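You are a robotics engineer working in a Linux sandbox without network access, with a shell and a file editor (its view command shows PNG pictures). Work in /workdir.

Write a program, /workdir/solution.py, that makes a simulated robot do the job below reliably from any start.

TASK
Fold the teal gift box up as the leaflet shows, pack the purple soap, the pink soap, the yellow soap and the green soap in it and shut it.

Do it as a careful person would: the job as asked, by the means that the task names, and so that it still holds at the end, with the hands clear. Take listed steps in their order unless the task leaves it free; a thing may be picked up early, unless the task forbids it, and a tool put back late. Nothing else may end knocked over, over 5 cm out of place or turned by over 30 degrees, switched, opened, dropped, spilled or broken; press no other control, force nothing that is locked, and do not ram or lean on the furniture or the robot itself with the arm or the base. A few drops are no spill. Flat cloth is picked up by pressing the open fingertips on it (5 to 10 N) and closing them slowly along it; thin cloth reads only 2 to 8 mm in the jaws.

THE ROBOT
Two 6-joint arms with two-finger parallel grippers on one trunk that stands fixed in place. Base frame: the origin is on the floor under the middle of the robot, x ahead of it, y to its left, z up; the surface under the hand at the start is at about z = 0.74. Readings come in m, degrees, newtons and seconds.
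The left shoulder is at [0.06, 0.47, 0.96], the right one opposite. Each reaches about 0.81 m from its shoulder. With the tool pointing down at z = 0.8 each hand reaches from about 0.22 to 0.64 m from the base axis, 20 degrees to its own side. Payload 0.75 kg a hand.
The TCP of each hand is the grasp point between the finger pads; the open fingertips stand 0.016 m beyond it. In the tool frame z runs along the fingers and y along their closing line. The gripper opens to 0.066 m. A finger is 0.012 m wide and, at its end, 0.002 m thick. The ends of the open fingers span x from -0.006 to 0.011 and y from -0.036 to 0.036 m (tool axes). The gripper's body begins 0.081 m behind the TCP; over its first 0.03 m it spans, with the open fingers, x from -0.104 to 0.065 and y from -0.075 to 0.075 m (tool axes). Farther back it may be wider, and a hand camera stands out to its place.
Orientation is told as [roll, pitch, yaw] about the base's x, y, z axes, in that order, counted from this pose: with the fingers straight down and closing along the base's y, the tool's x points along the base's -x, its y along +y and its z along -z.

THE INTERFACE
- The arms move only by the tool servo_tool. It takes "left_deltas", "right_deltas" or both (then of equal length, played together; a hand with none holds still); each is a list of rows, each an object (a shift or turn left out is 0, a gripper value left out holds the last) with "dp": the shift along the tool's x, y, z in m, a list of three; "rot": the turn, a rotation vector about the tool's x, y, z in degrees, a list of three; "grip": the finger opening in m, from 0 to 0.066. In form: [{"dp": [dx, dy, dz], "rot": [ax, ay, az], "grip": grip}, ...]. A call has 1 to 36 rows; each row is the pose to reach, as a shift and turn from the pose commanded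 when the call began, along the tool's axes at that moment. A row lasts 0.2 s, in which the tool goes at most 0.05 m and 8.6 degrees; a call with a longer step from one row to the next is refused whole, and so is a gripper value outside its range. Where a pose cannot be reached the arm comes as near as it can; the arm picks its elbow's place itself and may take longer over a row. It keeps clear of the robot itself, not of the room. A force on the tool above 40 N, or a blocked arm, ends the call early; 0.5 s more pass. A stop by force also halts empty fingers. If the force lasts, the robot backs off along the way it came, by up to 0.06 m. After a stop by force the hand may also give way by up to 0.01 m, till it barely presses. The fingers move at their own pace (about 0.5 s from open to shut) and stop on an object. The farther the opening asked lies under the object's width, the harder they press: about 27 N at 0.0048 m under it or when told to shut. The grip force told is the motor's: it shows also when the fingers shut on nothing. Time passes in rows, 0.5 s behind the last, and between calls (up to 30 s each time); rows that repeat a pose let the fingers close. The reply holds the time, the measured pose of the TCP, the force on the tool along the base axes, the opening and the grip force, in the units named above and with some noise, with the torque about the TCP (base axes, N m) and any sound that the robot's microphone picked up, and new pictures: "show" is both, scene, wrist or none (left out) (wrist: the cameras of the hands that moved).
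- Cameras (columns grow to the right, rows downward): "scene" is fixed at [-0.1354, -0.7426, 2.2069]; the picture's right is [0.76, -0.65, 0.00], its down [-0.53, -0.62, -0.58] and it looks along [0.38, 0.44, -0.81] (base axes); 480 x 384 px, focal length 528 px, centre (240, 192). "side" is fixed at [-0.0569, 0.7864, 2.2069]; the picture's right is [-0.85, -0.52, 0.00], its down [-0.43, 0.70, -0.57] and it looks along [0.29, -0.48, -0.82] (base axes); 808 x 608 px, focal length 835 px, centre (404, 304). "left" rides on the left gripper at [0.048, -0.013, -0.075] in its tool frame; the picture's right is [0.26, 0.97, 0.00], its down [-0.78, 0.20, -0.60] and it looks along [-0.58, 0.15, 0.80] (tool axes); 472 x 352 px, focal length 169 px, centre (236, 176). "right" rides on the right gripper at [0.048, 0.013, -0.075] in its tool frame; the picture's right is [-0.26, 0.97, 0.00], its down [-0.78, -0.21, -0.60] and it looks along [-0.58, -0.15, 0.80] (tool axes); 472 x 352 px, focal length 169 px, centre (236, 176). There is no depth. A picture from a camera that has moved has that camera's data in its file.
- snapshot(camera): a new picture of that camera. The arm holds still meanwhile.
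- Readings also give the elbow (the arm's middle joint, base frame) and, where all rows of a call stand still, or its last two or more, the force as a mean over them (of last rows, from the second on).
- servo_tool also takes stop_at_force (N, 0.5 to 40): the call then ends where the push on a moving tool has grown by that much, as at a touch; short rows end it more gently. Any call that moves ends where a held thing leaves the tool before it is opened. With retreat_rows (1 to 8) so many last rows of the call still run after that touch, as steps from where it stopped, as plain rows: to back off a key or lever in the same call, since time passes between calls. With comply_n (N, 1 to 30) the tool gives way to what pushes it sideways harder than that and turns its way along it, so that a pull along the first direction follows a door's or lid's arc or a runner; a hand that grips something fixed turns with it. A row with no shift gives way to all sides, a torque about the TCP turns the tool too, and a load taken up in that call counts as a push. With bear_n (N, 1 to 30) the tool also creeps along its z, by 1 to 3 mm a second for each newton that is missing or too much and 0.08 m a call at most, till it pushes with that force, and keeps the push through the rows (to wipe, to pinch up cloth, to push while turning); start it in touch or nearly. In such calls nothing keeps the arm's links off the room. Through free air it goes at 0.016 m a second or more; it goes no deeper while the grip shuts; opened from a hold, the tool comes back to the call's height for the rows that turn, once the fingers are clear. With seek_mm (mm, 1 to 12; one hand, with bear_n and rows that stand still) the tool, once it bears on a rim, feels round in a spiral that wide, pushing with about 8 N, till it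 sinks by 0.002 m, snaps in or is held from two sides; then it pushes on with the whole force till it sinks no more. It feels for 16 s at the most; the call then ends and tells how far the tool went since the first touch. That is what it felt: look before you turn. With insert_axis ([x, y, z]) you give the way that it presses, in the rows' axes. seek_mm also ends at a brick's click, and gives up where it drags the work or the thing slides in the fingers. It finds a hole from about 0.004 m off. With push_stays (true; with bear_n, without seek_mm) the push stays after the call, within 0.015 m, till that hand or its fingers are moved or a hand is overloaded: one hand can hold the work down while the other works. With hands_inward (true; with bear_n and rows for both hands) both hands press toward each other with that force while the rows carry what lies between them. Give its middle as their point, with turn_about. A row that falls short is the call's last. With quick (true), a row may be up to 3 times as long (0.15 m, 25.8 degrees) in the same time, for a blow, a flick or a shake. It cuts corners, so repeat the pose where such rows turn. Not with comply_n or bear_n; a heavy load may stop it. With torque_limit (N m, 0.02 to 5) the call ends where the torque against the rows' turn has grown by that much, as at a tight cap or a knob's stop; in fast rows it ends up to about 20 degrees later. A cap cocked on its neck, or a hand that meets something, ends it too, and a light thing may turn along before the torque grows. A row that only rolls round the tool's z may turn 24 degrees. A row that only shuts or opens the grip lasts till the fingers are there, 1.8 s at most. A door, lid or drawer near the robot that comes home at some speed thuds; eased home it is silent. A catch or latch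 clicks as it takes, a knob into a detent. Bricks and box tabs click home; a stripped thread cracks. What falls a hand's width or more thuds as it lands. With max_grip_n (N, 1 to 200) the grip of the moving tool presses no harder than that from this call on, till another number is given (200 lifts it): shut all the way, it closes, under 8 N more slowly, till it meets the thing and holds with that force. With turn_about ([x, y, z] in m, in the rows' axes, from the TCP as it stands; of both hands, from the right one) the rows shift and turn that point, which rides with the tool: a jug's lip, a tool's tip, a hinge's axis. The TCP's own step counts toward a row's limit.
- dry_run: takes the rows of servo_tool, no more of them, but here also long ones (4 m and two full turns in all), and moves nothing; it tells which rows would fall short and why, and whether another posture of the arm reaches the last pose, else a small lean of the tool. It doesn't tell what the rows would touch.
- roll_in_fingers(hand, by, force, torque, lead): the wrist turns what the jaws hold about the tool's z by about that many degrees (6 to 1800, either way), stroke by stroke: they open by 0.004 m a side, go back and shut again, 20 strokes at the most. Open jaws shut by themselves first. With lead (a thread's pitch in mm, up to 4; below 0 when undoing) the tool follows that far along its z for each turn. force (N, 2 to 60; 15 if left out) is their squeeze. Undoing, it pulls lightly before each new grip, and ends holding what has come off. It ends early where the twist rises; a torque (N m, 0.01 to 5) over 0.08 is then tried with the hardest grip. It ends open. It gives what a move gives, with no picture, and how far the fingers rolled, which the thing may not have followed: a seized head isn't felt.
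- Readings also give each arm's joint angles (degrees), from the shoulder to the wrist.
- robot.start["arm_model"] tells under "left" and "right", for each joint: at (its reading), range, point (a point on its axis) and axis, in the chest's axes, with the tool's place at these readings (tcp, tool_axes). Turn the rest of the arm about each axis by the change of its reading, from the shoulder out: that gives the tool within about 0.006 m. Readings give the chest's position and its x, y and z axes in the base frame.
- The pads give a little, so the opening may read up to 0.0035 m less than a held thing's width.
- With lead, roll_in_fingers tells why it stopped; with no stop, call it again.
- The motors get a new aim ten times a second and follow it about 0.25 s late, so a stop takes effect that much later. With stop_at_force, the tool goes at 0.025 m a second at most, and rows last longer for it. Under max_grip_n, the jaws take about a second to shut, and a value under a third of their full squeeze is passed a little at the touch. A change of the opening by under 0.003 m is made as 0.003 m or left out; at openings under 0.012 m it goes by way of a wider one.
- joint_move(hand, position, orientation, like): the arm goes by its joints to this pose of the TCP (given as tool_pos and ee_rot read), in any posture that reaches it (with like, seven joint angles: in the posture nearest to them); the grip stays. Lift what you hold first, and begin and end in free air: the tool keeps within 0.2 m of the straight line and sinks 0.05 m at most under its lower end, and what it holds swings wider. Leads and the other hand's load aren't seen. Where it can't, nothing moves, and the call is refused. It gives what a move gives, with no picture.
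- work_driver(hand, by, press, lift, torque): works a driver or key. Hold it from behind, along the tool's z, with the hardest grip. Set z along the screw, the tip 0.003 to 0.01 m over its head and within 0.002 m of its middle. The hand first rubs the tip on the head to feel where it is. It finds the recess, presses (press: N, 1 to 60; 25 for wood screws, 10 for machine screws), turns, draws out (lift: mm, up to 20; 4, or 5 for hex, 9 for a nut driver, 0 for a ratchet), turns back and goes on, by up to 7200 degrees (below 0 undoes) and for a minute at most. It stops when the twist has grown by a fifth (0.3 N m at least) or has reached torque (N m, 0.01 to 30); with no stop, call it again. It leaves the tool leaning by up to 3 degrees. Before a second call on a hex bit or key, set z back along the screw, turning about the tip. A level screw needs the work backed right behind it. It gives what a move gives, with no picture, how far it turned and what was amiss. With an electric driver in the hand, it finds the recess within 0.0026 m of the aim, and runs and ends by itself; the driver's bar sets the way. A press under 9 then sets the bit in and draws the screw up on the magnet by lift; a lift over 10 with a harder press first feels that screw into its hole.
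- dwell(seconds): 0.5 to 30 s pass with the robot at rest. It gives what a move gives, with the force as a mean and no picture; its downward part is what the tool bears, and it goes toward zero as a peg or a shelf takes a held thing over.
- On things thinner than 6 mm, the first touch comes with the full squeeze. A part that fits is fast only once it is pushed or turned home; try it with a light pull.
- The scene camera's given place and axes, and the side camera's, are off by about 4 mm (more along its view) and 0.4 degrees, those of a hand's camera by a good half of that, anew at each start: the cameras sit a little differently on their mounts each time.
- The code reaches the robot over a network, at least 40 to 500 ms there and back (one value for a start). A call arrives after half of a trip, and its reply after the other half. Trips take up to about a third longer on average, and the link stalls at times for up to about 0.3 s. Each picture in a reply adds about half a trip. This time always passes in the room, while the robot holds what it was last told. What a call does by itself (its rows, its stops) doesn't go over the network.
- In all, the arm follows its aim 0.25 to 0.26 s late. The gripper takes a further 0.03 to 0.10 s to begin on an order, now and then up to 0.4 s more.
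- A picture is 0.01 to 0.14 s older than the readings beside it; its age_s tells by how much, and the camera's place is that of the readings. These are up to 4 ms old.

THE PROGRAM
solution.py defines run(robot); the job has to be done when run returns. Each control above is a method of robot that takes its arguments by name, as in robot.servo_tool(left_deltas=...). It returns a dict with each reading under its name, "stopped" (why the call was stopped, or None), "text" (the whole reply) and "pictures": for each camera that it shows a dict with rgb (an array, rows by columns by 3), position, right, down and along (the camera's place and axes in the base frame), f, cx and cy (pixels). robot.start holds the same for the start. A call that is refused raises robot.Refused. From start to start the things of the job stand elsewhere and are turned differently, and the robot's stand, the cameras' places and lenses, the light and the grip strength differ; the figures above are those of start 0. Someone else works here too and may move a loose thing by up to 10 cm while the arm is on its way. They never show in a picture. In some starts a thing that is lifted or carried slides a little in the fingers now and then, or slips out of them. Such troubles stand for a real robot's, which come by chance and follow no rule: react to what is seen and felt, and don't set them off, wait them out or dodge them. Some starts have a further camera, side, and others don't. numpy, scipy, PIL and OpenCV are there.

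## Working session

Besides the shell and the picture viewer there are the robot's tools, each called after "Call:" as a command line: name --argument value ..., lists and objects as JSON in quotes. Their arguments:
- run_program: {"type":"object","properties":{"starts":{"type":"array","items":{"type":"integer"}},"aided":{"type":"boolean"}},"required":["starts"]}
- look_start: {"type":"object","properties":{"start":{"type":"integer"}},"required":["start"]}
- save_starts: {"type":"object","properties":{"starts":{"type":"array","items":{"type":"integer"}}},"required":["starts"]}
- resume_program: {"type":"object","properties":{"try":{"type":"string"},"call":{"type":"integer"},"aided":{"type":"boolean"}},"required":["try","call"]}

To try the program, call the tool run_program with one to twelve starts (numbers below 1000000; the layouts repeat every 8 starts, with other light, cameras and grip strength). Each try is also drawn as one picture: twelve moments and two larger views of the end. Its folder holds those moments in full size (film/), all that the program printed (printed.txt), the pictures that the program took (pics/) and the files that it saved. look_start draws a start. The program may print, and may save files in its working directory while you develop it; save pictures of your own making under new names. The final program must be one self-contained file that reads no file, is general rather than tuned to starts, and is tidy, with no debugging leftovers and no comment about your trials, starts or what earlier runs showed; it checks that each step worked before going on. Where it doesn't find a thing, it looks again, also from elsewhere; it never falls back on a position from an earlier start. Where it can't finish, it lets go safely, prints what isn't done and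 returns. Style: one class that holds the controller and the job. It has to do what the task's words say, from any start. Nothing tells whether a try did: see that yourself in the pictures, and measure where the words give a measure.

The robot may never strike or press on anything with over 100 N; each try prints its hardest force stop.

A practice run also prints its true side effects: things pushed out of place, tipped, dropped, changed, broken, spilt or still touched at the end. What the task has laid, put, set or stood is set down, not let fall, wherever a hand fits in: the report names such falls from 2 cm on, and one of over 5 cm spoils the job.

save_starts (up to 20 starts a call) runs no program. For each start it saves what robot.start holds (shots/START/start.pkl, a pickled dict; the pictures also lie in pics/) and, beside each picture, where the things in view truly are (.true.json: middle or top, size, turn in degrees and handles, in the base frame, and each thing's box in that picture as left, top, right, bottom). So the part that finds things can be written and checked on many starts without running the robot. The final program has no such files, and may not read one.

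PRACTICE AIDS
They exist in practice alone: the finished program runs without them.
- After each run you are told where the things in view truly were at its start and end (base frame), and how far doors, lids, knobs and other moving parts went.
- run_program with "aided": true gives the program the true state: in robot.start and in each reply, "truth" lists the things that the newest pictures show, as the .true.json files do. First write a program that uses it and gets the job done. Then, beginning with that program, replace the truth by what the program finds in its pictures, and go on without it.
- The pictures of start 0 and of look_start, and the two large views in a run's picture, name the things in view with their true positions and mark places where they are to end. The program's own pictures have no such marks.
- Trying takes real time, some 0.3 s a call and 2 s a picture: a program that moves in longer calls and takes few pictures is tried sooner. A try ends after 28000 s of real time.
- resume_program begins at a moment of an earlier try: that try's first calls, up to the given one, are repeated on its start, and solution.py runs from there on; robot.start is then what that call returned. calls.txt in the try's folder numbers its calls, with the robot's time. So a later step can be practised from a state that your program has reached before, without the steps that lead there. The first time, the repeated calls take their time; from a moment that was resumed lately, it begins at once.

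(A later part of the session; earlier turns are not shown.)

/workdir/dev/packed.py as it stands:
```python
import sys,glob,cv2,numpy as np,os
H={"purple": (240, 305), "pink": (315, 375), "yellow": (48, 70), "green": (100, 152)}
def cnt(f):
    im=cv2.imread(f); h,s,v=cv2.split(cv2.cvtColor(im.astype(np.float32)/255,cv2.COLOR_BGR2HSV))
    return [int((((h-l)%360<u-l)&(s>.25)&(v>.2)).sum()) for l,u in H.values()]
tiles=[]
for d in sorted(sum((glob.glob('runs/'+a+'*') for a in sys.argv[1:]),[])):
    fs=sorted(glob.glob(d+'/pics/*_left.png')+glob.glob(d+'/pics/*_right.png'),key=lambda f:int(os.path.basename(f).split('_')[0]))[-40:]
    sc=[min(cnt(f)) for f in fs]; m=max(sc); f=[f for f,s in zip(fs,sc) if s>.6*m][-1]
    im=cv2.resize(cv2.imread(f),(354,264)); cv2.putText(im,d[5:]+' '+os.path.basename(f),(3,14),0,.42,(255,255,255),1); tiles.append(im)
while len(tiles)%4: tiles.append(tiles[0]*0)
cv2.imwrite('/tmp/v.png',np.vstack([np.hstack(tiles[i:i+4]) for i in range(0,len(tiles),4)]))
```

View /tmp/v.png

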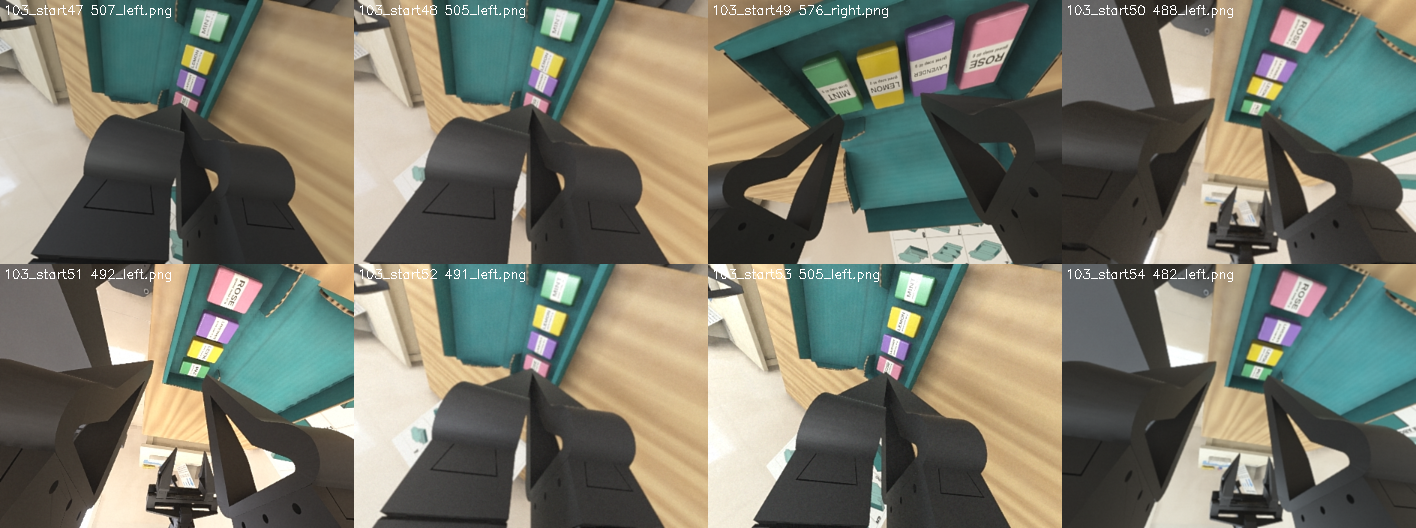

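Call:
run_program --starts '[55,56,57,58,59,60,61,62]'

```text
start 55: the program ran to its end; ended at 1165 s after 496 calls; force stops 0; side effects: none; picture: runs/104_start55/film.png
truly, at the start (base frame, m): teal gift box middle [0.402, -0.002, 0.741], turned -84.0 degrees; purple soap middle [0.443, 0.202, 0.749], turned -75.0 degrees; teal gift box inside top [0.404, -0.002, 0.743], turned -84.0 degrees; pink soap middle [0.613, 0.293, 0.749], turned -123.0 degrees; yellow soap middle [0.379, -0.273, 0.749], turned -95.0 degrees; green soap middle [0.563, -0.224, 0.749], turned -65.0 degrees; teal gift box left side middle [0.388, 0.13, 0.741], turned to 0.0 degrees (shut 90.0, open 0.0); teal gift box right front ear middle [0.335, -0.142, 0.741], turned to 0.0 degrees (shut 90.0, open 0.0); teal gift box right side middle [0.416, -0.133, 0.741], turned to 0.0 degrees (shut 90.0, open 0.0); teal gift box left back ear middle [0.467, 0.137, 0.741], turned to 0.0 degrees (shut 90.0, open 0.0); teal gift box left front ear middle [0.307, 0.121, 0.741], turned to 0.0 degrees (shut 90.0, open 0.0); teal gift box right back ear middle [0.494, -0.125, 0.741], turned to 0.0 degrees (shut 90.0, open 0.0); teal gift box left lid wing middle [0.545, 0.136, 0.741], turned to 0.0 degrees (shut 90.0, open 0.0); teal gift box back wall middle [0.481, 0.006, 0.741], turned to -0.0 degrees (shut 90.0, open 0.0); teal gift box front wall middle [0.323, -0.01, 0.741], turned to -0.0 degrees (shut 90.0, open 0.0); teal gift box wall top middle [0.299, -0.013, 0.741], turned to -0.0 degrees (shut 90.0, open 0.0)
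truly, at the end (base frame, m): teal gift box middle [0.375, 0.051, 0.741], turned -177.0 degrees; purple soap middle [0.4, 0.048, 0.752], turned -175.0 degrees; teal gift box inside top [0.375, 0.049, 0.743], turned -177.0 degrees; pink soap middle [0.448, 0.055, 0.752], turned -175.0 degrees; yellow soap middle [0.354, 0.044, 0.752], turned -178.0 degrees; green soap middle [0.302, 0.045, 0.752], turned -177.0 degrees; teal gift box wall top middle [0.372, 0.107, 0.783], turned to 83.2 degrees (shut 90.0, open 0.0); teal gift box front wall middle [0.372, 0.11, 0.762], turned to 89.3 degrees (shut 90.0, open 0.0); teal gift box lid flap middle [0.373, 0.098, 0.767], turned to 86.8 degrees (shut 90.0, open 0.0); teal gift box inner wall middle [0.373, 0.103, 0.763], turned to 95.8 degrees (shut 90.0, open 0.0); teal gift box left front ear middle [0.458, 0.111, 0.762], turned to 89.5 degrees (shut 90.0, open 0.0); teal gift box lid middle [0.375, 0.044, 0.783], turned to 92.5 degrees (shut 90.0, open 0.0); teal gift box right front ear middle [0.287, 0.102, 0.762], turned to 89.5 degrees (shut 90.0, open 0.0); teal gift box left lid wing middle [0.48, 0.051, 0.768], turned to 99.1 degrees (shut 90.0, open 0.0); teal gift box left side middle [0.487, 0.056, 0.762], turned to 89.7 degrees (shut 90.0, open 0.0); teal gift box back wall middle [0.378, -0.009, 0.762], turned to 86.9 degrees (shut 90.0, open 0.0)
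truly, parts that move: teal gift box left side turns from 90 (shut) to 0 (open) degrees: 0 at the start, 0 to 131.5 on the way, 89.7 at the end; teal gift box right front ear turns from 90 (shut) to 0 (open) degrees: 0 at the start, 0 to 140.4 on the way, 89.5 at the end; teal gift box right side turns from 90 (shut) to 0 (open) degrees: 0 at the start, 0 to 127.8 on the way, 88.6 at the end; teal gift box left back ear turns from 90 (shut) to 0 (open) degrees: 0 at the start, 0 to 144.4 on the way, 94.6 at the end; teal gift box left front ear turns from 90 (shut) to 0 (open) degrees: 0 at the start, 0 to 143.1 on the way, 89.5 at the end; teal gift box right back ear turns from 90 (shut) to 0 (open) degrees: 0 at the start, 0 to 143.8 on the way, 94.6 at the end; teal gift box left lid wing turns from 90 (shut) to 0 (open) degrees: 0 at the start, 0 to 166.3 on the way, 99.1 at the end; teal gift box back wall turns from 90 (shut) to 0 (open) degrees: -0 at the start, -1.4 to 90.7 on the way, 86.9 at the end
The box is folded, packed and shut.

start 56: the program ran to its end; ended at 1057 s after 500 calls; force stops 0; side effects: none; picture: runs/104_start56/film.png
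truly, at the start (base frame, m): teal gift box middle [0.388, -0.002, 0.741], turned -101.0 degrees; purple soap middle [0.404, 0.27, 0.749], turned -46.0 degrees; teal gift box inside top [0.389, -0.002, 0.743], turned -101.0 degrees; pink soap middle [0.604, 0.185, 0.749], turned -60.0 degrees; yellow soap middle [0.395, -0.284, 0.749], turned -68.0 degrees; green soap middle [0.506, -0.23, 0.749], turned -107.0 degrees; teal gift box left front ear middle [0.333, 0.143, 0.741], turned to 0.0 degrees (shut 90.0, open 0.0); teal gift box left side middle [0.413, 0.128, 0.741], turned to 0.0 degrees (shut 90.0, open 0.0); teal gift box front wall middle [0.309, 0.013, 0.741], turned to -0.0 degrees (shut 90.0, open 0.0); teal gift box wall top middle [0.286, 0.018, 0.741], turned to -0.0 degrees (shut 90.0, open 0.0); teal gift box inner wall middle [0.263, 0.022, 0.741], turned to -0.0 degrees (shut 90.0, open 0.0); teal gift box left back ear middle [0.49, 0.113, 0.741], turned to 0.0 degrees (shut 90.0, open 0.0); teal gift box back wall middle [0.466, -0.017, 0.741], turned to -0.0 degrees (shut 90.0, open 0.0); teal gift box right front ear middle [0.283, -0.116, 0.741], turned to 0.0 degrees (shut 90.0, open 0.0); teal gift box left lid wing middle [0.565, 0.089, 0.741], turned to 0.0 degrees (shut 90.0, open 0.0); teal gift box right side middle [0.363, -0.131, 0.741], turned to 0.0 degrees (shut 90.0, open 0.0)
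truly, at the end (base frame, m): teal gift box middle [0.377, 0.053, 0.741], turned -176.0 degrees; purple soap middle [0.398, 0.05, 0.752], turned -173.0 degrees; teal gift box inside top [0.377, 0.052, 0.743], turned -176.0 degrees; pink soap middle [0.451, 0.054, 0.752], turned -175.0 degrees; yellow soap middle [0.353, 0.047, 0.752], turned -176.0 degrees; green soap middle [0.303, 0.043, 0.752], turned -176.0 degrees; teal gift box wall top middle [0.373, 0.109, 0.783], turned to 82.3 degrees (shut 90.0, open 0.0); teal gift box lid flap middle [0.373, 0.101, 0.769], turned to 87.2 degrees (shut 90.0, open 0.0); teal gift box front wall middle [0.372, 0.113, 0.762], turned to 89.3 degrees (shut 90.0, open 0.0); teal gift box inner wall middle [0.373, 0.106, 0.763], turned to 96.6 degrees (shut 90.0, open 0.0); teal gift box left front ear middle [0.458, 0.116, 0.762], turned to 89.5 degrees (shut 90.0, open 0.0); teal gift box lid middle [0.377, 0.046, 0.784], turned to 91.9 degrees (shut 90.0, open 0.0); teal gift box right front ear middle [0.287, 0.103, 0.762], turned to 89.5 degrees (shut 90.0, open 0.0); teal gift box left lid wing middle [0.481, 0.057, 0.769], turned to 99.4 degrees (shut 90.0, open 0.0); teal gift box left side middle [0.488, 0.062, 0.762], turned to 89.6 degrees (shut 90.0, open 0.0); teal gift box right lid wing middle [0.272, 0.041, 0.769], turned to 96.5 degrees (shut 90.0, open 0.0)
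truly, parts that move: teal gift box left front ear turns from 90 (shut) to 0 (open) degrees: 0 at the start, -1.5 to 143.1 on the way, 89.5 at the end; teal gift box left side turns from 90 (shut) to 0 (open) degrees: 0 at the start, -0.1 to 135.3 on the way, 89.6 at the end; teal gift box front wall turns from 90 (shut) to 0 (open) degrees: -0 at the start, -5.6 to 92.2 on the way, 89.3 at the end; teal gift box wall top turns from 90 (shut) to 0 (open) degrees: -0 at the start, -3.1 to 94 on the way, 82.3 at the end; teal gift box inner wall turns from 90 (shut) to 0 (open) degrees: -0 at the start, -6.3 to 121.6 on the way, 96.6 at the end; teal gift box left back ear turns from 90 (shut) to 0 (open) degrees: 0 at the start, -1.9 to 142.8 on the way, 92 at the end; teal gift box back wall turns from 90 (shut) to 0 (open) degrees: -0 at the start, -1.5 to 91.2 on the way, 90.7 at the end; teal gift box right front ear turns from 90 (shut) to 0 (open) degrees: 0 at the start, 0 to 143.2 on the way, 89.5 at the end
The box is folded, packed and shut.

start 57: the program ran to its end; ended at 1081 s after 516 calls; force stops 0; side effects: none; picture: runs/104_start57/film.png
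truly, at the start (base frame, m): teal gift box middle [0.38, 0.002, 0.741], turned -94.0 degrees; purple soap middle [0.305, 0.281, 0.749], turned -85.0 degrees; teal gift box inside top [0.382, 0.001, 0.743], turned -94.0 degrees; pink soap middle [0.574, 0.206, 0.749], turned -94.0 degrees; yellow soap middle [0.306, -0.218, 0.749], turned -99.0 degrees; green soap middle [0.549, -0.213, 0.749], turned -49.0 degrees; teal gift box left front ear middle [0.309, 0.139, 0.741], turned to 0.0 degrees (shut 90.0, open 0.0); teal gift box left side middle [0.39, 0.133, 0.741], turned to 0.0 degrees (shut 90.0, open 0.0); teal gift box front wall middle [0.301, 0.007, 0.741], turned to -0.0 degrees (shut 90.0, open 0.0); teal gift box left back ear middle [0.469, 0.127, 0.741], turned to 0.0 degrees (shut 90.0, open 0.0); teal gift box wall top middle [0.277, 0.009, 0.741], turned to -0.0 degrees (shut 90.0, open 0.0); teal gift box inner wall middle [0.254, 0.011, 0.741], turned to -0.0 degrees (shut 90.0, open 0.0); teal gift box back wall middle [0.46, -0.004, 0.741], turned to -0.0 degrees (shut 90.0, open 0.0); teal gift box left lid wing middle [0.546, 0.112, 0.741], turned to 0.0 degrees (shut 90.0, open 0.0); teal gift box right front ear middle [0.29, -0.124, 0.741], turned to 0.0 degrees (shut 90.0, open 0.0); teal gift box right side middle [0.371, -0.13, 0.741], turned to 0.0 degrees (shut 90.0, open 0.0)
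truly, at the end (base frame, m): teal gift box middle [0.373, 0.047, 0.741], turned -179.0 degrees; purple soap middle [0.396, 0.042, 0.752], turned -175.0 degrees; teal gift box inside top [0.373, 0.045, 0.743], turned -179.0 degrees; pink soap middle [0.446, 0.042, 0.752], turned -180.0 degrees; yellow soap middle [0.349, 0.038, 0.752], turned -179.0 degrees; green soap middle [0.3, 0.04, 0.752], turned 179.0 degrees; teal gift box wall top middle [0.372, 0.103, 0.783], turned to 82.0 degrees (shut 90.0, open 0.0); teal gift box front wall middle [0.372, 0.106, 0.762], turned to 89.3 degrees (shut 90.0, open 0.0); teal gift box lid flap middle [0.372, 0.095, 0.766], turned to 86.3 degrees (shut 90.0, open 0.0); teal gift box inner wall middle [0.372, 0.099, 0.763], turned to 96.9 degrees (shut 90.0, open 0.0); teal gift box left front ear middle [0.458, 0.105, 0.762], turned to 89.5 degrees (shut 90.0, open 0.0); teal gift box lid middle [0.373, 0.04, 0.783], turned to 93.0 degrees (shut 90.0, open 0.0); teal gift box right front ear middle [0.286, 0.101, 0.762], turned to 89.5 degrees (shut 90.0, open 0.0); teal gift box left lid wing middle [0.478, 0.044, 0.768], turned to 95.0 degrees (shut 90.0, open 0.0); teal gift box left side middle [0.484, 0.049, 0.762], turned to 89.4 degrees (shut 90.0, open 0.0); teal gift box back wall middle [0.374, -0.013, 0.762], turned to 86.9 degrees (shut 90.0, open 0.0)
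truly, parts that move: teal gift box left front ear turns from 90 (shut) to 0 (open) degrees: 0 at the start, 0 to 143.5 on the way, 89.5 at the end; teal gift box left side turns from 90 (shut) to 0 (open) degrees: 0 at the start, 0 to 129.5 on the way, 89.4 at the end; teal gift box front wall turns from 90 (shut) to 0 (open) degrees: -0 at the start, -3.7 to 92.4 on the way, 89.3 at the end; teal gift box left back ear turns from 90 (shut) to 0 (open) degrees: 0 at the start, -0.3 to 143.7 on the way, 91.1 at the end; teal gift box wall top turns from 90 (shut) to 0 (open) degrees: -0 at the start, -2.7 to 94.1 on the way, 82 at the end; teal gift box inner wall turns from 90 (shut) to 0 (open) degrees: -0 at the start, -5.7 to 122.3 on the way, 96.9 at the end; teal gift box back wall turns from 90 (shut) to 0 (open) degrees: -0 at the start, -0.8 to 90.8 on the way, 86.9 at the end; teal gift box left lid wing turns from 90 (shut) to 0 (open) degrees: 0 at the start, 0 to 159.6 on the way, 95 at the end
park soap: the left hand holds 0.0 mm
The box is folded, packed and shut.

start 58: the program ran to its end; ended at 1039 s after 490 calls; force stops 0; side effects: none; picture: runs/104_start58/film.png
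truly, at the start (base frame, m): teal gift box middle [0.395, 0.04, 0.741], turned -89.0 degrees; purple soap middle [0.426, 0.257, 0.749], turned -124.0 degrees; teal gift box inside top [0.397, 0.04, 0.743], turned -89.0 degrees; pink soap middle [0.587, 0.273, 0.749], turned -65.0 degrees; yellow soap middle [0.304, -0.189, 0.749], turned -130.0 degrees; green soap middle [0.476, -0.22, 0.749], turned -68.0 degrees; teal gift box right front ear middle [0.317, -0.094, 0.741], turned to 0.0 degrees (shut 90.0, open 0.0); teal gift box right side middle [0.399, -0.093, 0.741], turned to 0.0 degrees (shut 90.0, open 0.0); teal gift box front wall middle [0.316, 0.038, 0.741], turned to -0.0 degrees (shut 90.0, open 0.0); teal gift box wall top middle [0.292, 0.037, 0.741], turned to -0.0 degrees (shut 90.0, open 0.0); teal gift box right back ear middle [0.478, -0.09, 0.741], turned to 0.0 degrees (shut 90.0, open 0.0); teal gift box inner wall middle [0.268, 0.037, 0.741], turned to -0.0 degrees (shut 90.0, open 0.0); teal gift box left side middle [0.392, 0.172, 0.741], turned to 0.0 degrees (shut 90.0, open 0.0); teal gift box left front ear middle [0.311, 0.17, 0.741], turned to 0.0 degrees (shut 90.0, open 0.0); teal gift box back wall middle [0.475, 0.041, 0.741], turned to -0.0 degrees (shut 90.0, open 0.0); teal gift box left back ear middle [0.471, 0.173, 0.741], turned to 0.0 degrees (shut 90.0, open 0.0)
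truly, at the end (base frame, m): teal gift box middle [0.366, 0.048, 0.741], turned -178.0 degrees; purple soap middle [0.389, 0.043, 0.752], turned -177.0 degrees; teal gift box inside top [0.366, 0.047, 0.743], turned -178.0 degrees; yellow soap middle [0.346, 0.043, 0.752], turned -176.0 degrees; green soap middle [0.293, 0.044, 0.752], turned -179.0 degrees; teal gift box wall top middle [0.364, 0.104, 0.783], turned to 82.6 degrees (shut 90.0, open 0.0); teal gift box front wall middle [0.364, 0.108, 0.762], turned to 89.3 degrees (shut 90.0, open 0.0); teal gift box lid flap middle [0.364, 0.096, 0.766], turned to 86.4 degrees (shut 90.0, open 0.0); teal gift box inner wall middle [0.364, 0.1, 0.763], turned to 96.3 degrees (shut 90.0, open 0.0); teal gift box left front ear middle [0.45, 0.108, 0.762], turned to 89.5 degrees (shut 90.0, open 0.0); teal gift box lid middle [0.366, 0.041, 0.783], turned to 93.0 degrees (shut 90.0, open 0.0); teal gift box right front ear middle [0.278, 0.101, 0.762], turned to 89.5 degrees (shut 90.0, open 0.0); teal gift box left lid wing middle [0.471, 0.048, 0.768], turned to 97.2 degrees (shut 90.0, open 0.0); teal gift box left side middle [0.478, 0.053, 0.762], turned to 89.5 degrees (shut 90.0, open 0.0); teal gift box back wall middle [0.368, -0.012, 0.762], turned to 86.9 degrees (shut 90.0, open 0.0); teal gift box right lid wing middle [0.261, 0.039, 0.768], turned to 98.7 degrees (shut 90.0, open 0.0)
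truly, parts that move: teal gift box right front ear turns from 90 (shut) to 0 (open) degrees: 0 at the start, 0 to 143 on the way, 89.5 at the end; teal gift box right side turns from 90 (shut) to 0 (open) degrees: 0 at the start, 0 to 133.9 on the way, 88.6 at the end; teal gift box front wall turns from 90 (shut) to 0 (open) degrees: -0 at the start, -4.4 to 92.4 on the way, 89.3 at the end; teal gift box wall top turns from 90 (shut) to 0 (open) degrees: -0 at the start, -3.2 to 94 on the way, 82.6 at the end; teal gift box right back ear turns from 90 (shut) to 0 (open) degrees: 0 at the start, 0 to 142.6 on the way, 91.3 at the end; teal gift box inner wall turns from 90 (shut) to 0 (open) degrees: -0 at the start, -5.3 to 121.5 on the way, 96.3 at the end; teal gift box left side turns from 90 (shut) to 0 (open) degrees: 0 at the start, 0 to 131.5 on the way, 89.5 at the end; teal gift box left front ear turns from 90 (shut) to 0 (open) degrees: 0 at the start, 0 to 143.2 on the way, 89.5 at the end
The box is folded, packed and shut.

start 59: the program ran to its end; ended at 1008 s after 473 calls; force stops 0; side effects: none; picture: runs/104_start59/film.png
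truly, at the start (base frame, m): teal gift box middle [0.385, -0.019, 0.741], turned -95.0 degrees; purple soap middle [0.331, 0.287, 0.749], turned -66.0 degrees; teal gift box inside top [0.387, -0.019, 0.743], turned -95.0 degrees; pink soap middle [0.508, 0.283, 0.749], turned -134.0 degrees; yellow soap middle [0.298, -0.246, 0.749], turned -104.0 degrees; green soap middle [0.415, -0.236, 0.749], turned -58.0 degrees; teal gift box right side middle [0.373, -0.15, 0.741], turned to 0.0 degrees (shut 90.0, open 0.0); teal gift box right back ear middle [0.451, -0.157, 0.741], turned to 0.0 degrees (shut 90.0, open 0.0); teal gift box right front ear middle [0.292, -0.143, 0.741], turned to 0.0 degrees (shut 90.0, open 0.0); teal gift box right lid wing middle [0.529, -0.155, 0.741], turned to 0.0 degrees (shut 90.0, open 0.0); teal gift box left front ear middle [0.316, 0.12, 0.741], turned to 0.0 degrees (shut 90.0, open 0.0); teal gift box back wall middle [0.464, -0.026, 0.741], turned to -0.0 degrees (shut 90.0, open 0.0); teal gift box front wall middle [0.305, -0.011, 0.741], turned to -0.0 degrees (shut 90.0, open 0.0); teal gift box left side middle [0.397, 0.113, 0.741], turned to 0.0 degrees (shut 90.0, open 0.0); teal gift box wall top middle [0.282, -0.009, 0.741], turned to -0.0 degrees (shut 90.0, open 0.0); teal gift box inner wall middle [0.258, -0.007, 0.741], turned to -0.0 degrees (shut 90.0, open 0.0)
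truly, at the end (base frame, m): teal gift box middle [0.366, 0.047, 0.741], turned -179.0 degrees; purple soap middle [0.39, 0.045, 0.752], turned 180.0 degrees; teal gift box inside top [0.366, 0.046, 0.743], turned -179.0 degrees; pink soap middle [0.439, 0.047, 0.752], turned -180.0 degrees; yellow soap middle [0.342, 0.043, 0.752], turned -180.0 degrees; green soap middle [0.292, 0.045, 0.752], turned 179.0 degrees; teal gift box wall top middle [0.365, 0.103, 0.783], turned to 82.4 degrees (shut 90.0, open 0.0); teal gift box front wall middle [0.365, 0.107, 0.762], turned to 89.3 degrees (shut 90.0, open 0.0); teal gift box lid flap middle [0.365, 0.095, 0.766], turned to 86.1 degrees (shut 90.0, open 0.0); teal gift box inner wall middle [0.365, 0.1, 0.763], turned to 96.5 degrees (shut 90.0, open 0.0); teal gift box left front ear middle [0.451, 0.104, 0.762], turned to 89.5 degrees (shut 90.0, open 0.0); teal gift box lid middle [0.366, 0.04, 0.782], turned to 93.3 degrees (shut 90.0, open 0.0); teal gift box right front ear middle [0.279, 0.102, 0.762], turned to 89.5 degrees (shut 90.0, open 0.0); teal gift box left lid wing middle [0.47, 0.044, 0.767], turned to 99.2 degrees (shut 90.0, open 0.0); teal gift box left side middle [0.478, 0.048, 0.762], turned to 89.1 degrees (shut 90.0, open 0.0); teal gift box back wall middle [0.366, -0.013, 0.762], turned to 87.0 degrees (shut 90.0, open 0.0)
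truly, parts that move: teal gift box right side turns from 90 (shut) to 0 (open) degrees: 0 at the start, 0 to 132.7 on the way, 88.6 at the end; teal gift box right back ear turns from 90 (shut) to 0 (open) degrees: 0 at the start, 0 to 144.4 on the way, 89.4 at the end; teal gift box right front ear turns from 90 (shut) to 0 (open) degrees: 0 at the start, 0 to 138.1 on the way, 89.5 at the end; teal gift box right lid wing turns from 90 (shut) to 0 (open) degrees: 0 at the start, 0 to 164.7 on the way, 97.9 at the end; teal gift box left front ear turns from 90 (shut) to 0 (open) degrees: 0 at the start, 0 to 142.8 on the way, 89.5 at the end; teal gift box back wall turns from 90 (shut) to 0 (open) degrees: -0 at the start, -1.6 to 90.7 on the way, 87 at the end; teal gift box front wall turns from 90 (shut) to 0 (open) degrees: -0 at the start, -3.3 to 92.3 on the way, 89.3 at the end; teal gift box left side turns from 90 (shut) to 0 (open) degrees: 0 at the start, -0.1 to 131.1 on the way, 89.1 at the end
The box is folded, packed and shut.

start 60: the program ran to its end; ended at 1088 s after 500 calls; force stops 0; side effects: none; picture: runs/104_start60/film.png
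truly, at the start (base frame, m): teal gift box middle [0.387, 0.028, 0.741], turned -59.0 degrees; purple soap middle [0.434, 0.323, 0.749], turned -83.0 degrees; teal gift box inside top [0.388, 0.029, 0.743], turned -59.0 degrees; pink soap middle [0.551, 0.316, 0.749], turned -103.0 degrees; yellow soap middle [0.508, -0.168, 0.749], turned -112.0 degrees; green soap middle [0.603, -0.264, 0.749], turned -54.0 degrees; teal gift box left back ear middle [0.385, 0.182, 0.741], turned to 0.0 degrees (shut 90.0, open 0.0); teal gift box left side middle [0.318, 0.141, 0.741], turned to 0.0 degrees (shut 90.0, open 0.0); teal gift box left lid wing middle [0.457, 0.214, 0.741], turned to 0.0 degrees (shut 90.0, open 0.0); teal gift box back wall middle [0.455, 0.07, 0.741], turned to -0.0 degrees (shut 90.0, open 0.0); teal gift box left front ear middle [0.249, 0.098, 0.741], turned to -0.0 degrees (shut 90.0, open 0.0); teal gift box lid middle [0.518, 0.108, 0.741], turned to -0.0 degrees (shut 90.0, open 0.0); teal gift box inner wall middle [0.278, -0.038, 0.741], turned to -0.0 degrees (shut 90.0, open 0.0); teal gift box wall top middle [0.298, -0.026, 0.741], turned to -0.0 degrees (shut 90.0, open 0.0); teal gift box front wall middle [0.319, -0.014, 0.741], turned to -0.0 degrees (shut 90.0, open 0.0); teal gift box right front ear middle [0.386, -0.127, 0.741], turned to 0.0 degrees (shut 90.0, open 0.0)
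truly, at the end (base frame, m): teal gift box middle [0.374, 0.053, 0.741], turned -178.0 degrees; purple soap middle [0.398, 0.049, 0.752], turned -178.0 degrees; teal gift box inside top [0.374, 0.051, 0.743], turned -178.0 degrees; pink soap middle [0.449, 0.049, 0.752], turned -178.0 degrees; yellow soap middle [0.352, 0.048, 0.752], turned -178.0 degrees; green soap middle [0.301, 0.048, 0.752], turned -178.0 degrees; teal gift box wall top middle [0.372, 0.109, 0.783], turned to 81.2 degrees (shut 90.0, open 0.0); teal gift box front wall middle [0.372, 0.112, 0.762], turned to 89.3 degrees (shut 90.0, open 0.0); teal gift box lid flap middle [0.372, 0.101, 0.766], turned to 86.2 degrees (shut 90.0, open 0.0); teal gift box inner wall middle [0.372, 0.105, 0.764], turned to 97.7 degrees (shut 90.0, open 0.0); teal gift box left front ear middle [0.458, 0.112, 0.762], turned to 89.5 degrees (shut 90.0, open 0.0); teal gift box lid middle [0.374, 0.046, 0.782], turned to 93.2 degrees (shut 90.0, open 0.0); teal gift box right front ear middle [0.286, 0.105, 0.762], turned to 89.5 degrees (shut 90.0, open 0.0); teal gift box left lid wing middle [0.48, 0.053, 0.767], turned to 94.6 degrees (shut 90.0, open 0.0); teal gift box back wall middle [0.376, -0.007, 0.762], turned to 86.9 degrees (shut 90.0, open 0.0); teal gift box left side middle [0.486, 0.057, 0.762], turned to 89.7 degrees (shut 90.0, open 0.0)
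truly, parts that move: teal gift box left back ear turns from 90 (shut) to 0 (open) degrees: 0 at the start, -0.1 to 144.1 on the way, 94.3 at the end; teal gift box left side turns from 90 (shut) to 0 (open) degrees: 0 at the start, -0.1 to 128.2 on the way, 89.7 at the end; teal gift box left lid wing turns from 90 (shut) to 0 (open) degrees: 0 at the start, 0 to 158.8 on the way, 94.6 at the end; teal gift box back wall turns from 90 (shut) to 0 (open) degrees: -0 at the start, -1 to 90.7 on the way, 86.9 at the end; teal gift box left front ear turns from 90 (shut) to 0 (open) degrees: -0 at the start, -0 to 144.7 on the way, 89.5 at the end; teal gift box lid turns from 90 (shut) to 0 (open) degrees: -0 at the start, -0.2 to 93.2 on the way, 93.2 at the end; teal gift box inner wall turns from 90 (shut) to 0 (open) degrees: -0 at the start, -5.5 to 123.1 on the way, 97.7 at the end; teal gift box wall top turns from 90 (shut) to 0 (open) degrees: -0 at the start, -2.5 to 94 on the way, 81.2 at the end
The box is folded, packed and shut.

start 61: the program ran to its end; ended at 1081 s after 477 calls; force stops 0; side effects: none; picture: runs/104_start61/film.png
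truly, at the start (base frame, m): teal gift box middle [0.403, 0.03, 0.741], turned -87.0 degrees; purple soap middle [0.4, 0.305, 0.749], turned -98.0 degrees; teal gift box inside top [0.404, 0.03, 0.743], turned -87.0 degrees; pink soap middle [0.583, 0.272, 0.749], turned -66.0 degrees; yellow soap middle [0.308, -0.215, 0.749], turned -73.0 degrees; green soap middle [0.587, -0.198, 0.749], turned -85.0 degrees; teal gift box right front ear middle [0.329, -0.107, 0.741], turned to 0.0 degrees (shut 90.0, open 0.0); teal gift box right side middle [0.41, -0.102, 0.741], turned to 0.0 degrees (shut 90.0, open 0.0); teal gift box left side middle [0.395, 0.162, 0.741], turned to 0.0 degrees (shut 90.0, open 0.0); teal gift box left front ear middle [0.314, 0.157, 0.741], turned to 0.0 degrees (shut 90.0, open 0.0); teal gift box left back ear middle [0.474, 0.166, 0.741], turned to 0.0 degrees (shut 90.0, open 0.0); teal gift box front wall middle [0.323, 0.025, 0.741], turned to -0.0 degrees (shut 90.0, open 0.0); teal gift box right back ear middle [0.489, -0.097, 0.741], turned to 0.0 degrees (shut 90.0, open 0.0); teal gift box wall top middle [0.299, 0.024, 0.741], turned to -0.0 degrees (shut 90.0, open 0.0); teal gift box inner wall middle [0.276, 0.023, 0.741], turned to -0.0 degrees (shut 90.0, open 0.0); teal gift box left lid wing middle [0.552, 0.16, 0.741], turned to 0.0 degrees (shut 90.0, open 0.0)
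truly, at the end (base frame, m): teal gift box middle [0.371, 0.051, 0.741], turned -178.0 degrees; purple soap middle [0.396, 0.043, 0.752], turned -178.0 degrees; teal gift box inside top [0.371, 0.049, 0.743], turned -178.0 degrees; pink soap middle [0.445, 0.046, 0.752], turned -178.0 degrees; yellow soap middle [0.348, 0.048, 0.752], turned -179.0 degrees; teal gift box wall top middle [0.369, 0.107, 0.783], turned to 82.6 degrees (shut 90.0, open 0.0); teal gift box front wall middle [0.369, 0.11, 0.762], turned to 89.3 degrees (shut 90.0, open 0.0); teal gift box inner wall middle [0.37, 0.103, 0.763], turned to 96.4 degrees (shut 90.0, open 0.0); teal gift box lid flap middle [0.37, 0.098, 0.765], turned to 85.9 degrees (shut 90.0, open 0.0); teal gift box lid middle [0.371, 0.044, 0.782], turned to 93.5 degrees (shut 90.0, open 0.0); teal gift box right front ear middle [0.283, 0.104, 0.762], turned to 89.5 degrees (shut 90.0, open 0.0); teal gift box left lid wing middle [0.477, 0.049, 0.767], turned to 96.8 degrees (shut 90.0, open 0.0); teal gift box back wall middle [0.373, -0.01, 0.762], turned to 87.0 degrees (shut 90.0, open 0.0); teal gift box left side middle [0.483, 0.054, 0.762], turned to 89.6 degrees (shut 90.0, open 0.0); teal gift box right side middle [0.26, 0.047, 0.762], turned to 89.6 degrees (shut 90.0, open 0.0); teal gift box left back ear middle [0.461, -0.003, 0.762], turned to 89.3 degrees (shut 90.0, open 0.0)
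truly, parts that move: teal gift box right front ear turns from 90 (shut) to 0 (open) degrees: 0 at the start, 0 to 144.7 on the way, 89.5 at the end; teal gift box right side turns from 90 (shut) to 0 (open) degrees: 0 at the start, -0.1 to 130.7 on the way, 89.6 at the end; teal gift box left side turns from 90 (shut) to 0 (open) degrees: 0 at the start, 0 to 129.8 on the way, 89.6 at the end; teal gift box left front ear turns from 90 (shut) to 0 (open) degrees: 0 at the start, -0.6 to 141.7 on the way, 89.5 at the end; teal gift box left back ear turns from 90 (shut) to 0 (open) degrees: 0 at the start, 0 to 144 on the way, 89.3 at the end; teal gift box front wall turns from 90 (shut) to 0 (open) degrees: -0 at the start, -4.9 to 92.4 on the way, 89.3 at the end; teal gift box right back ear turns from 90 (shut) to 0 (open) degrees: 0 at the start, -0.3 to 145.5 on the way, 91.8 at the end; teal gift box wall top turns from 90 (shut) to 0 (open) degrees: -0 at the start, -3.2 to 94.1 on the way, 82.6 at the end
The box is folded, packed and shut.

start 62: the program ran to its end; ended at 1147 s after 468 calls; force stops 0; side effects: none; picture: runs/104_start62/film.png
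truly, at the start (base frame, m): teal gift box middle [0.401, 0.014, 0.741], turned -93.0 degrees; purple soap middle [0.382, 0.235, 0.749], turned -72.0 degrees; teal gift box inside top [0.403, 0.014, 0.743], turned -93.0 degrees; pink soap middle [0.556, 0.276, 0.749], turned -66.0 degrees; yellow soap middle [0.467, -0.233, 0.749], turned -88.0 degrees; green soap middle [0.616, -0.274, 0.749], turned -95.0 degrees; teal gift box left front ear middle [0.327, 0.15, 0.741], turned to 0.0 degrees (shut 90.0, open 0.0); teal gift box left side middle [0.409, 0.146, 0.741], turned to 0.0 degrees (shut 90.0, open 0.0); teal gift box front wall middle [0.322, 0.018, 0.741], turned to -0.0 degrees (shut 90.0, open 0.0); teal gift box wall top middle [0.298, 0.019, 0.741], turned to -0.0 degrees (shut 90.0, open 0.0); teal gift box inner wall middle [0.274, 0.021, 0.741], turned to -0.0 degrees (shut 90.0, open 0.0); teal gift box right front ear middle [0.313, -0.114, 0.741], turned to 0.0 degrees (shut 90.0, open 0.0); teal gift box right side middle [0.394, -0.118, 0.741], turned to 0.0 degrees (shut 90.0, open 0.0); teal gift box left back ear middle [0.487, 0.141, 0.741], turned to 0.0 degrees (shut 90.0, open 0.0); teal gift box right back ear middle [0.473, -0.122, 0.741], turned to 0.0 degrees (shut 90.0, open 0.0); teal gift box back wall middle [0.481, 0.009, 0.741], turned to -0.0 degrees (shut 90.0, open 0.0)
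truly, at the end (base frame, m): teal gift box middle [0.376, 0.054, 0.741], turned -177.0 degrees; purple soap middle [0.399, 0.049, 0.752], turned -176.0 degrees; teal gift box inside top [0.376, 0.053, 0.743], turned -177.0 degrees; pink soap middle [0.449, 0.053, 0.752], turned -178.0 degrees; yellow soap middle [0.352, 0.048, 0.752], turned -178.0 degrees; green soap middle [0.303, 0.043, 0.752], turned -177.0 degrees; teal gift box wall top middle [0.373, 0.11, 0.783], turned to 82.7 degrees (shut 90.0, open 0.0); teal gift box lid flap middle [0.373, 0.102, 0.767], turned to 86.7 degrees (shut 90.0, open 0.0); teal gift box front wall middle [0.373, 0.113, 0.762], turned to 89.3 degrees (shut 90.0, open 0.0); teal gift box inner wall middle [0.373, 0.106, 0.763], turned to 96.2 degrees (shut 90.0, open 0.0); teal gift box left front ear middle [0.459, 0.115, 0.762], turned to 89.5 degrees (shut 90.0, open 0.0); teal gift box lid middle [0.376, 0.047, 0.783], turned to 92.5 degrees (shut 90.0, open 0.0); teal gift box left lid wing middle [0.482, 0.055, 0.768], turned to 95.8 degrees (shut 90.0, open 0.0); teal gift box left side middle [0.487, 0.06, 0.762], turned to 89.7 degrees (shut 90.0, open 0.0); teal gift box back wall middle [0.379, -0.006, 0.762], turned to 86.9 degrees (shut 90.0, open 0.0); teal gift box right side middle [0.264, 0.048, 0.762], turned to 89.7 degrees (shut 90.0, open 0.0)
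truly, parts that move: teal gift box left front ear turns from 90 (shut) to 0 (open) degrees: 0 at the start, 0 to 143 on the way, 89.5 at the end; teal gift box left side turns from 90 (shut) to 0 (open) degrees: 0 at the start, -0.1 to 131.8 on the way, 89.7 at the end; teal gift box front wall turns from 90 (shut) to 0 (open) degrees: -0 at the start, -3.3 to 92.3 on the way, 89.3 at the end; teal gift box wall top turns from 90 (shut) to 0 (open) degrees: -0 at the start, -2.8 to 94 on the way, 82.7 at the end; teal gift box inner wall turns from 90 (shut) to 0 (open) degrees: -0 at the start, -5.8 to 121.3 on the way, 96.2 at the end; teal gift box right front ear turns from 90 (shut) to 0 (open) degrees: 0 at the start, 0 to 144.3 on the way, 89.5 at the end; teal gift box right side turns from 90 (shut) to 0 (open) degrees: 0 at the start, -0.1 to 130.1 on the way, 89.7 at the end; teal gift box left back ear turns from 90 (shut) to 0 (open) degrees: 0 at the start, -0.1 to 144.3 on the way, 93.5 at the end
The box is folded, packed and shut.
```

```bash
cd /workdir; python3 dev/packed.py 104; cat runs/104_start56/printed.txt; cat runs/104_start57/printed.txt
```

```text
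The box is folded, packed and shut.
park soap: the left hand holds 0.0 mm
The box is folded, packed and shut.
```

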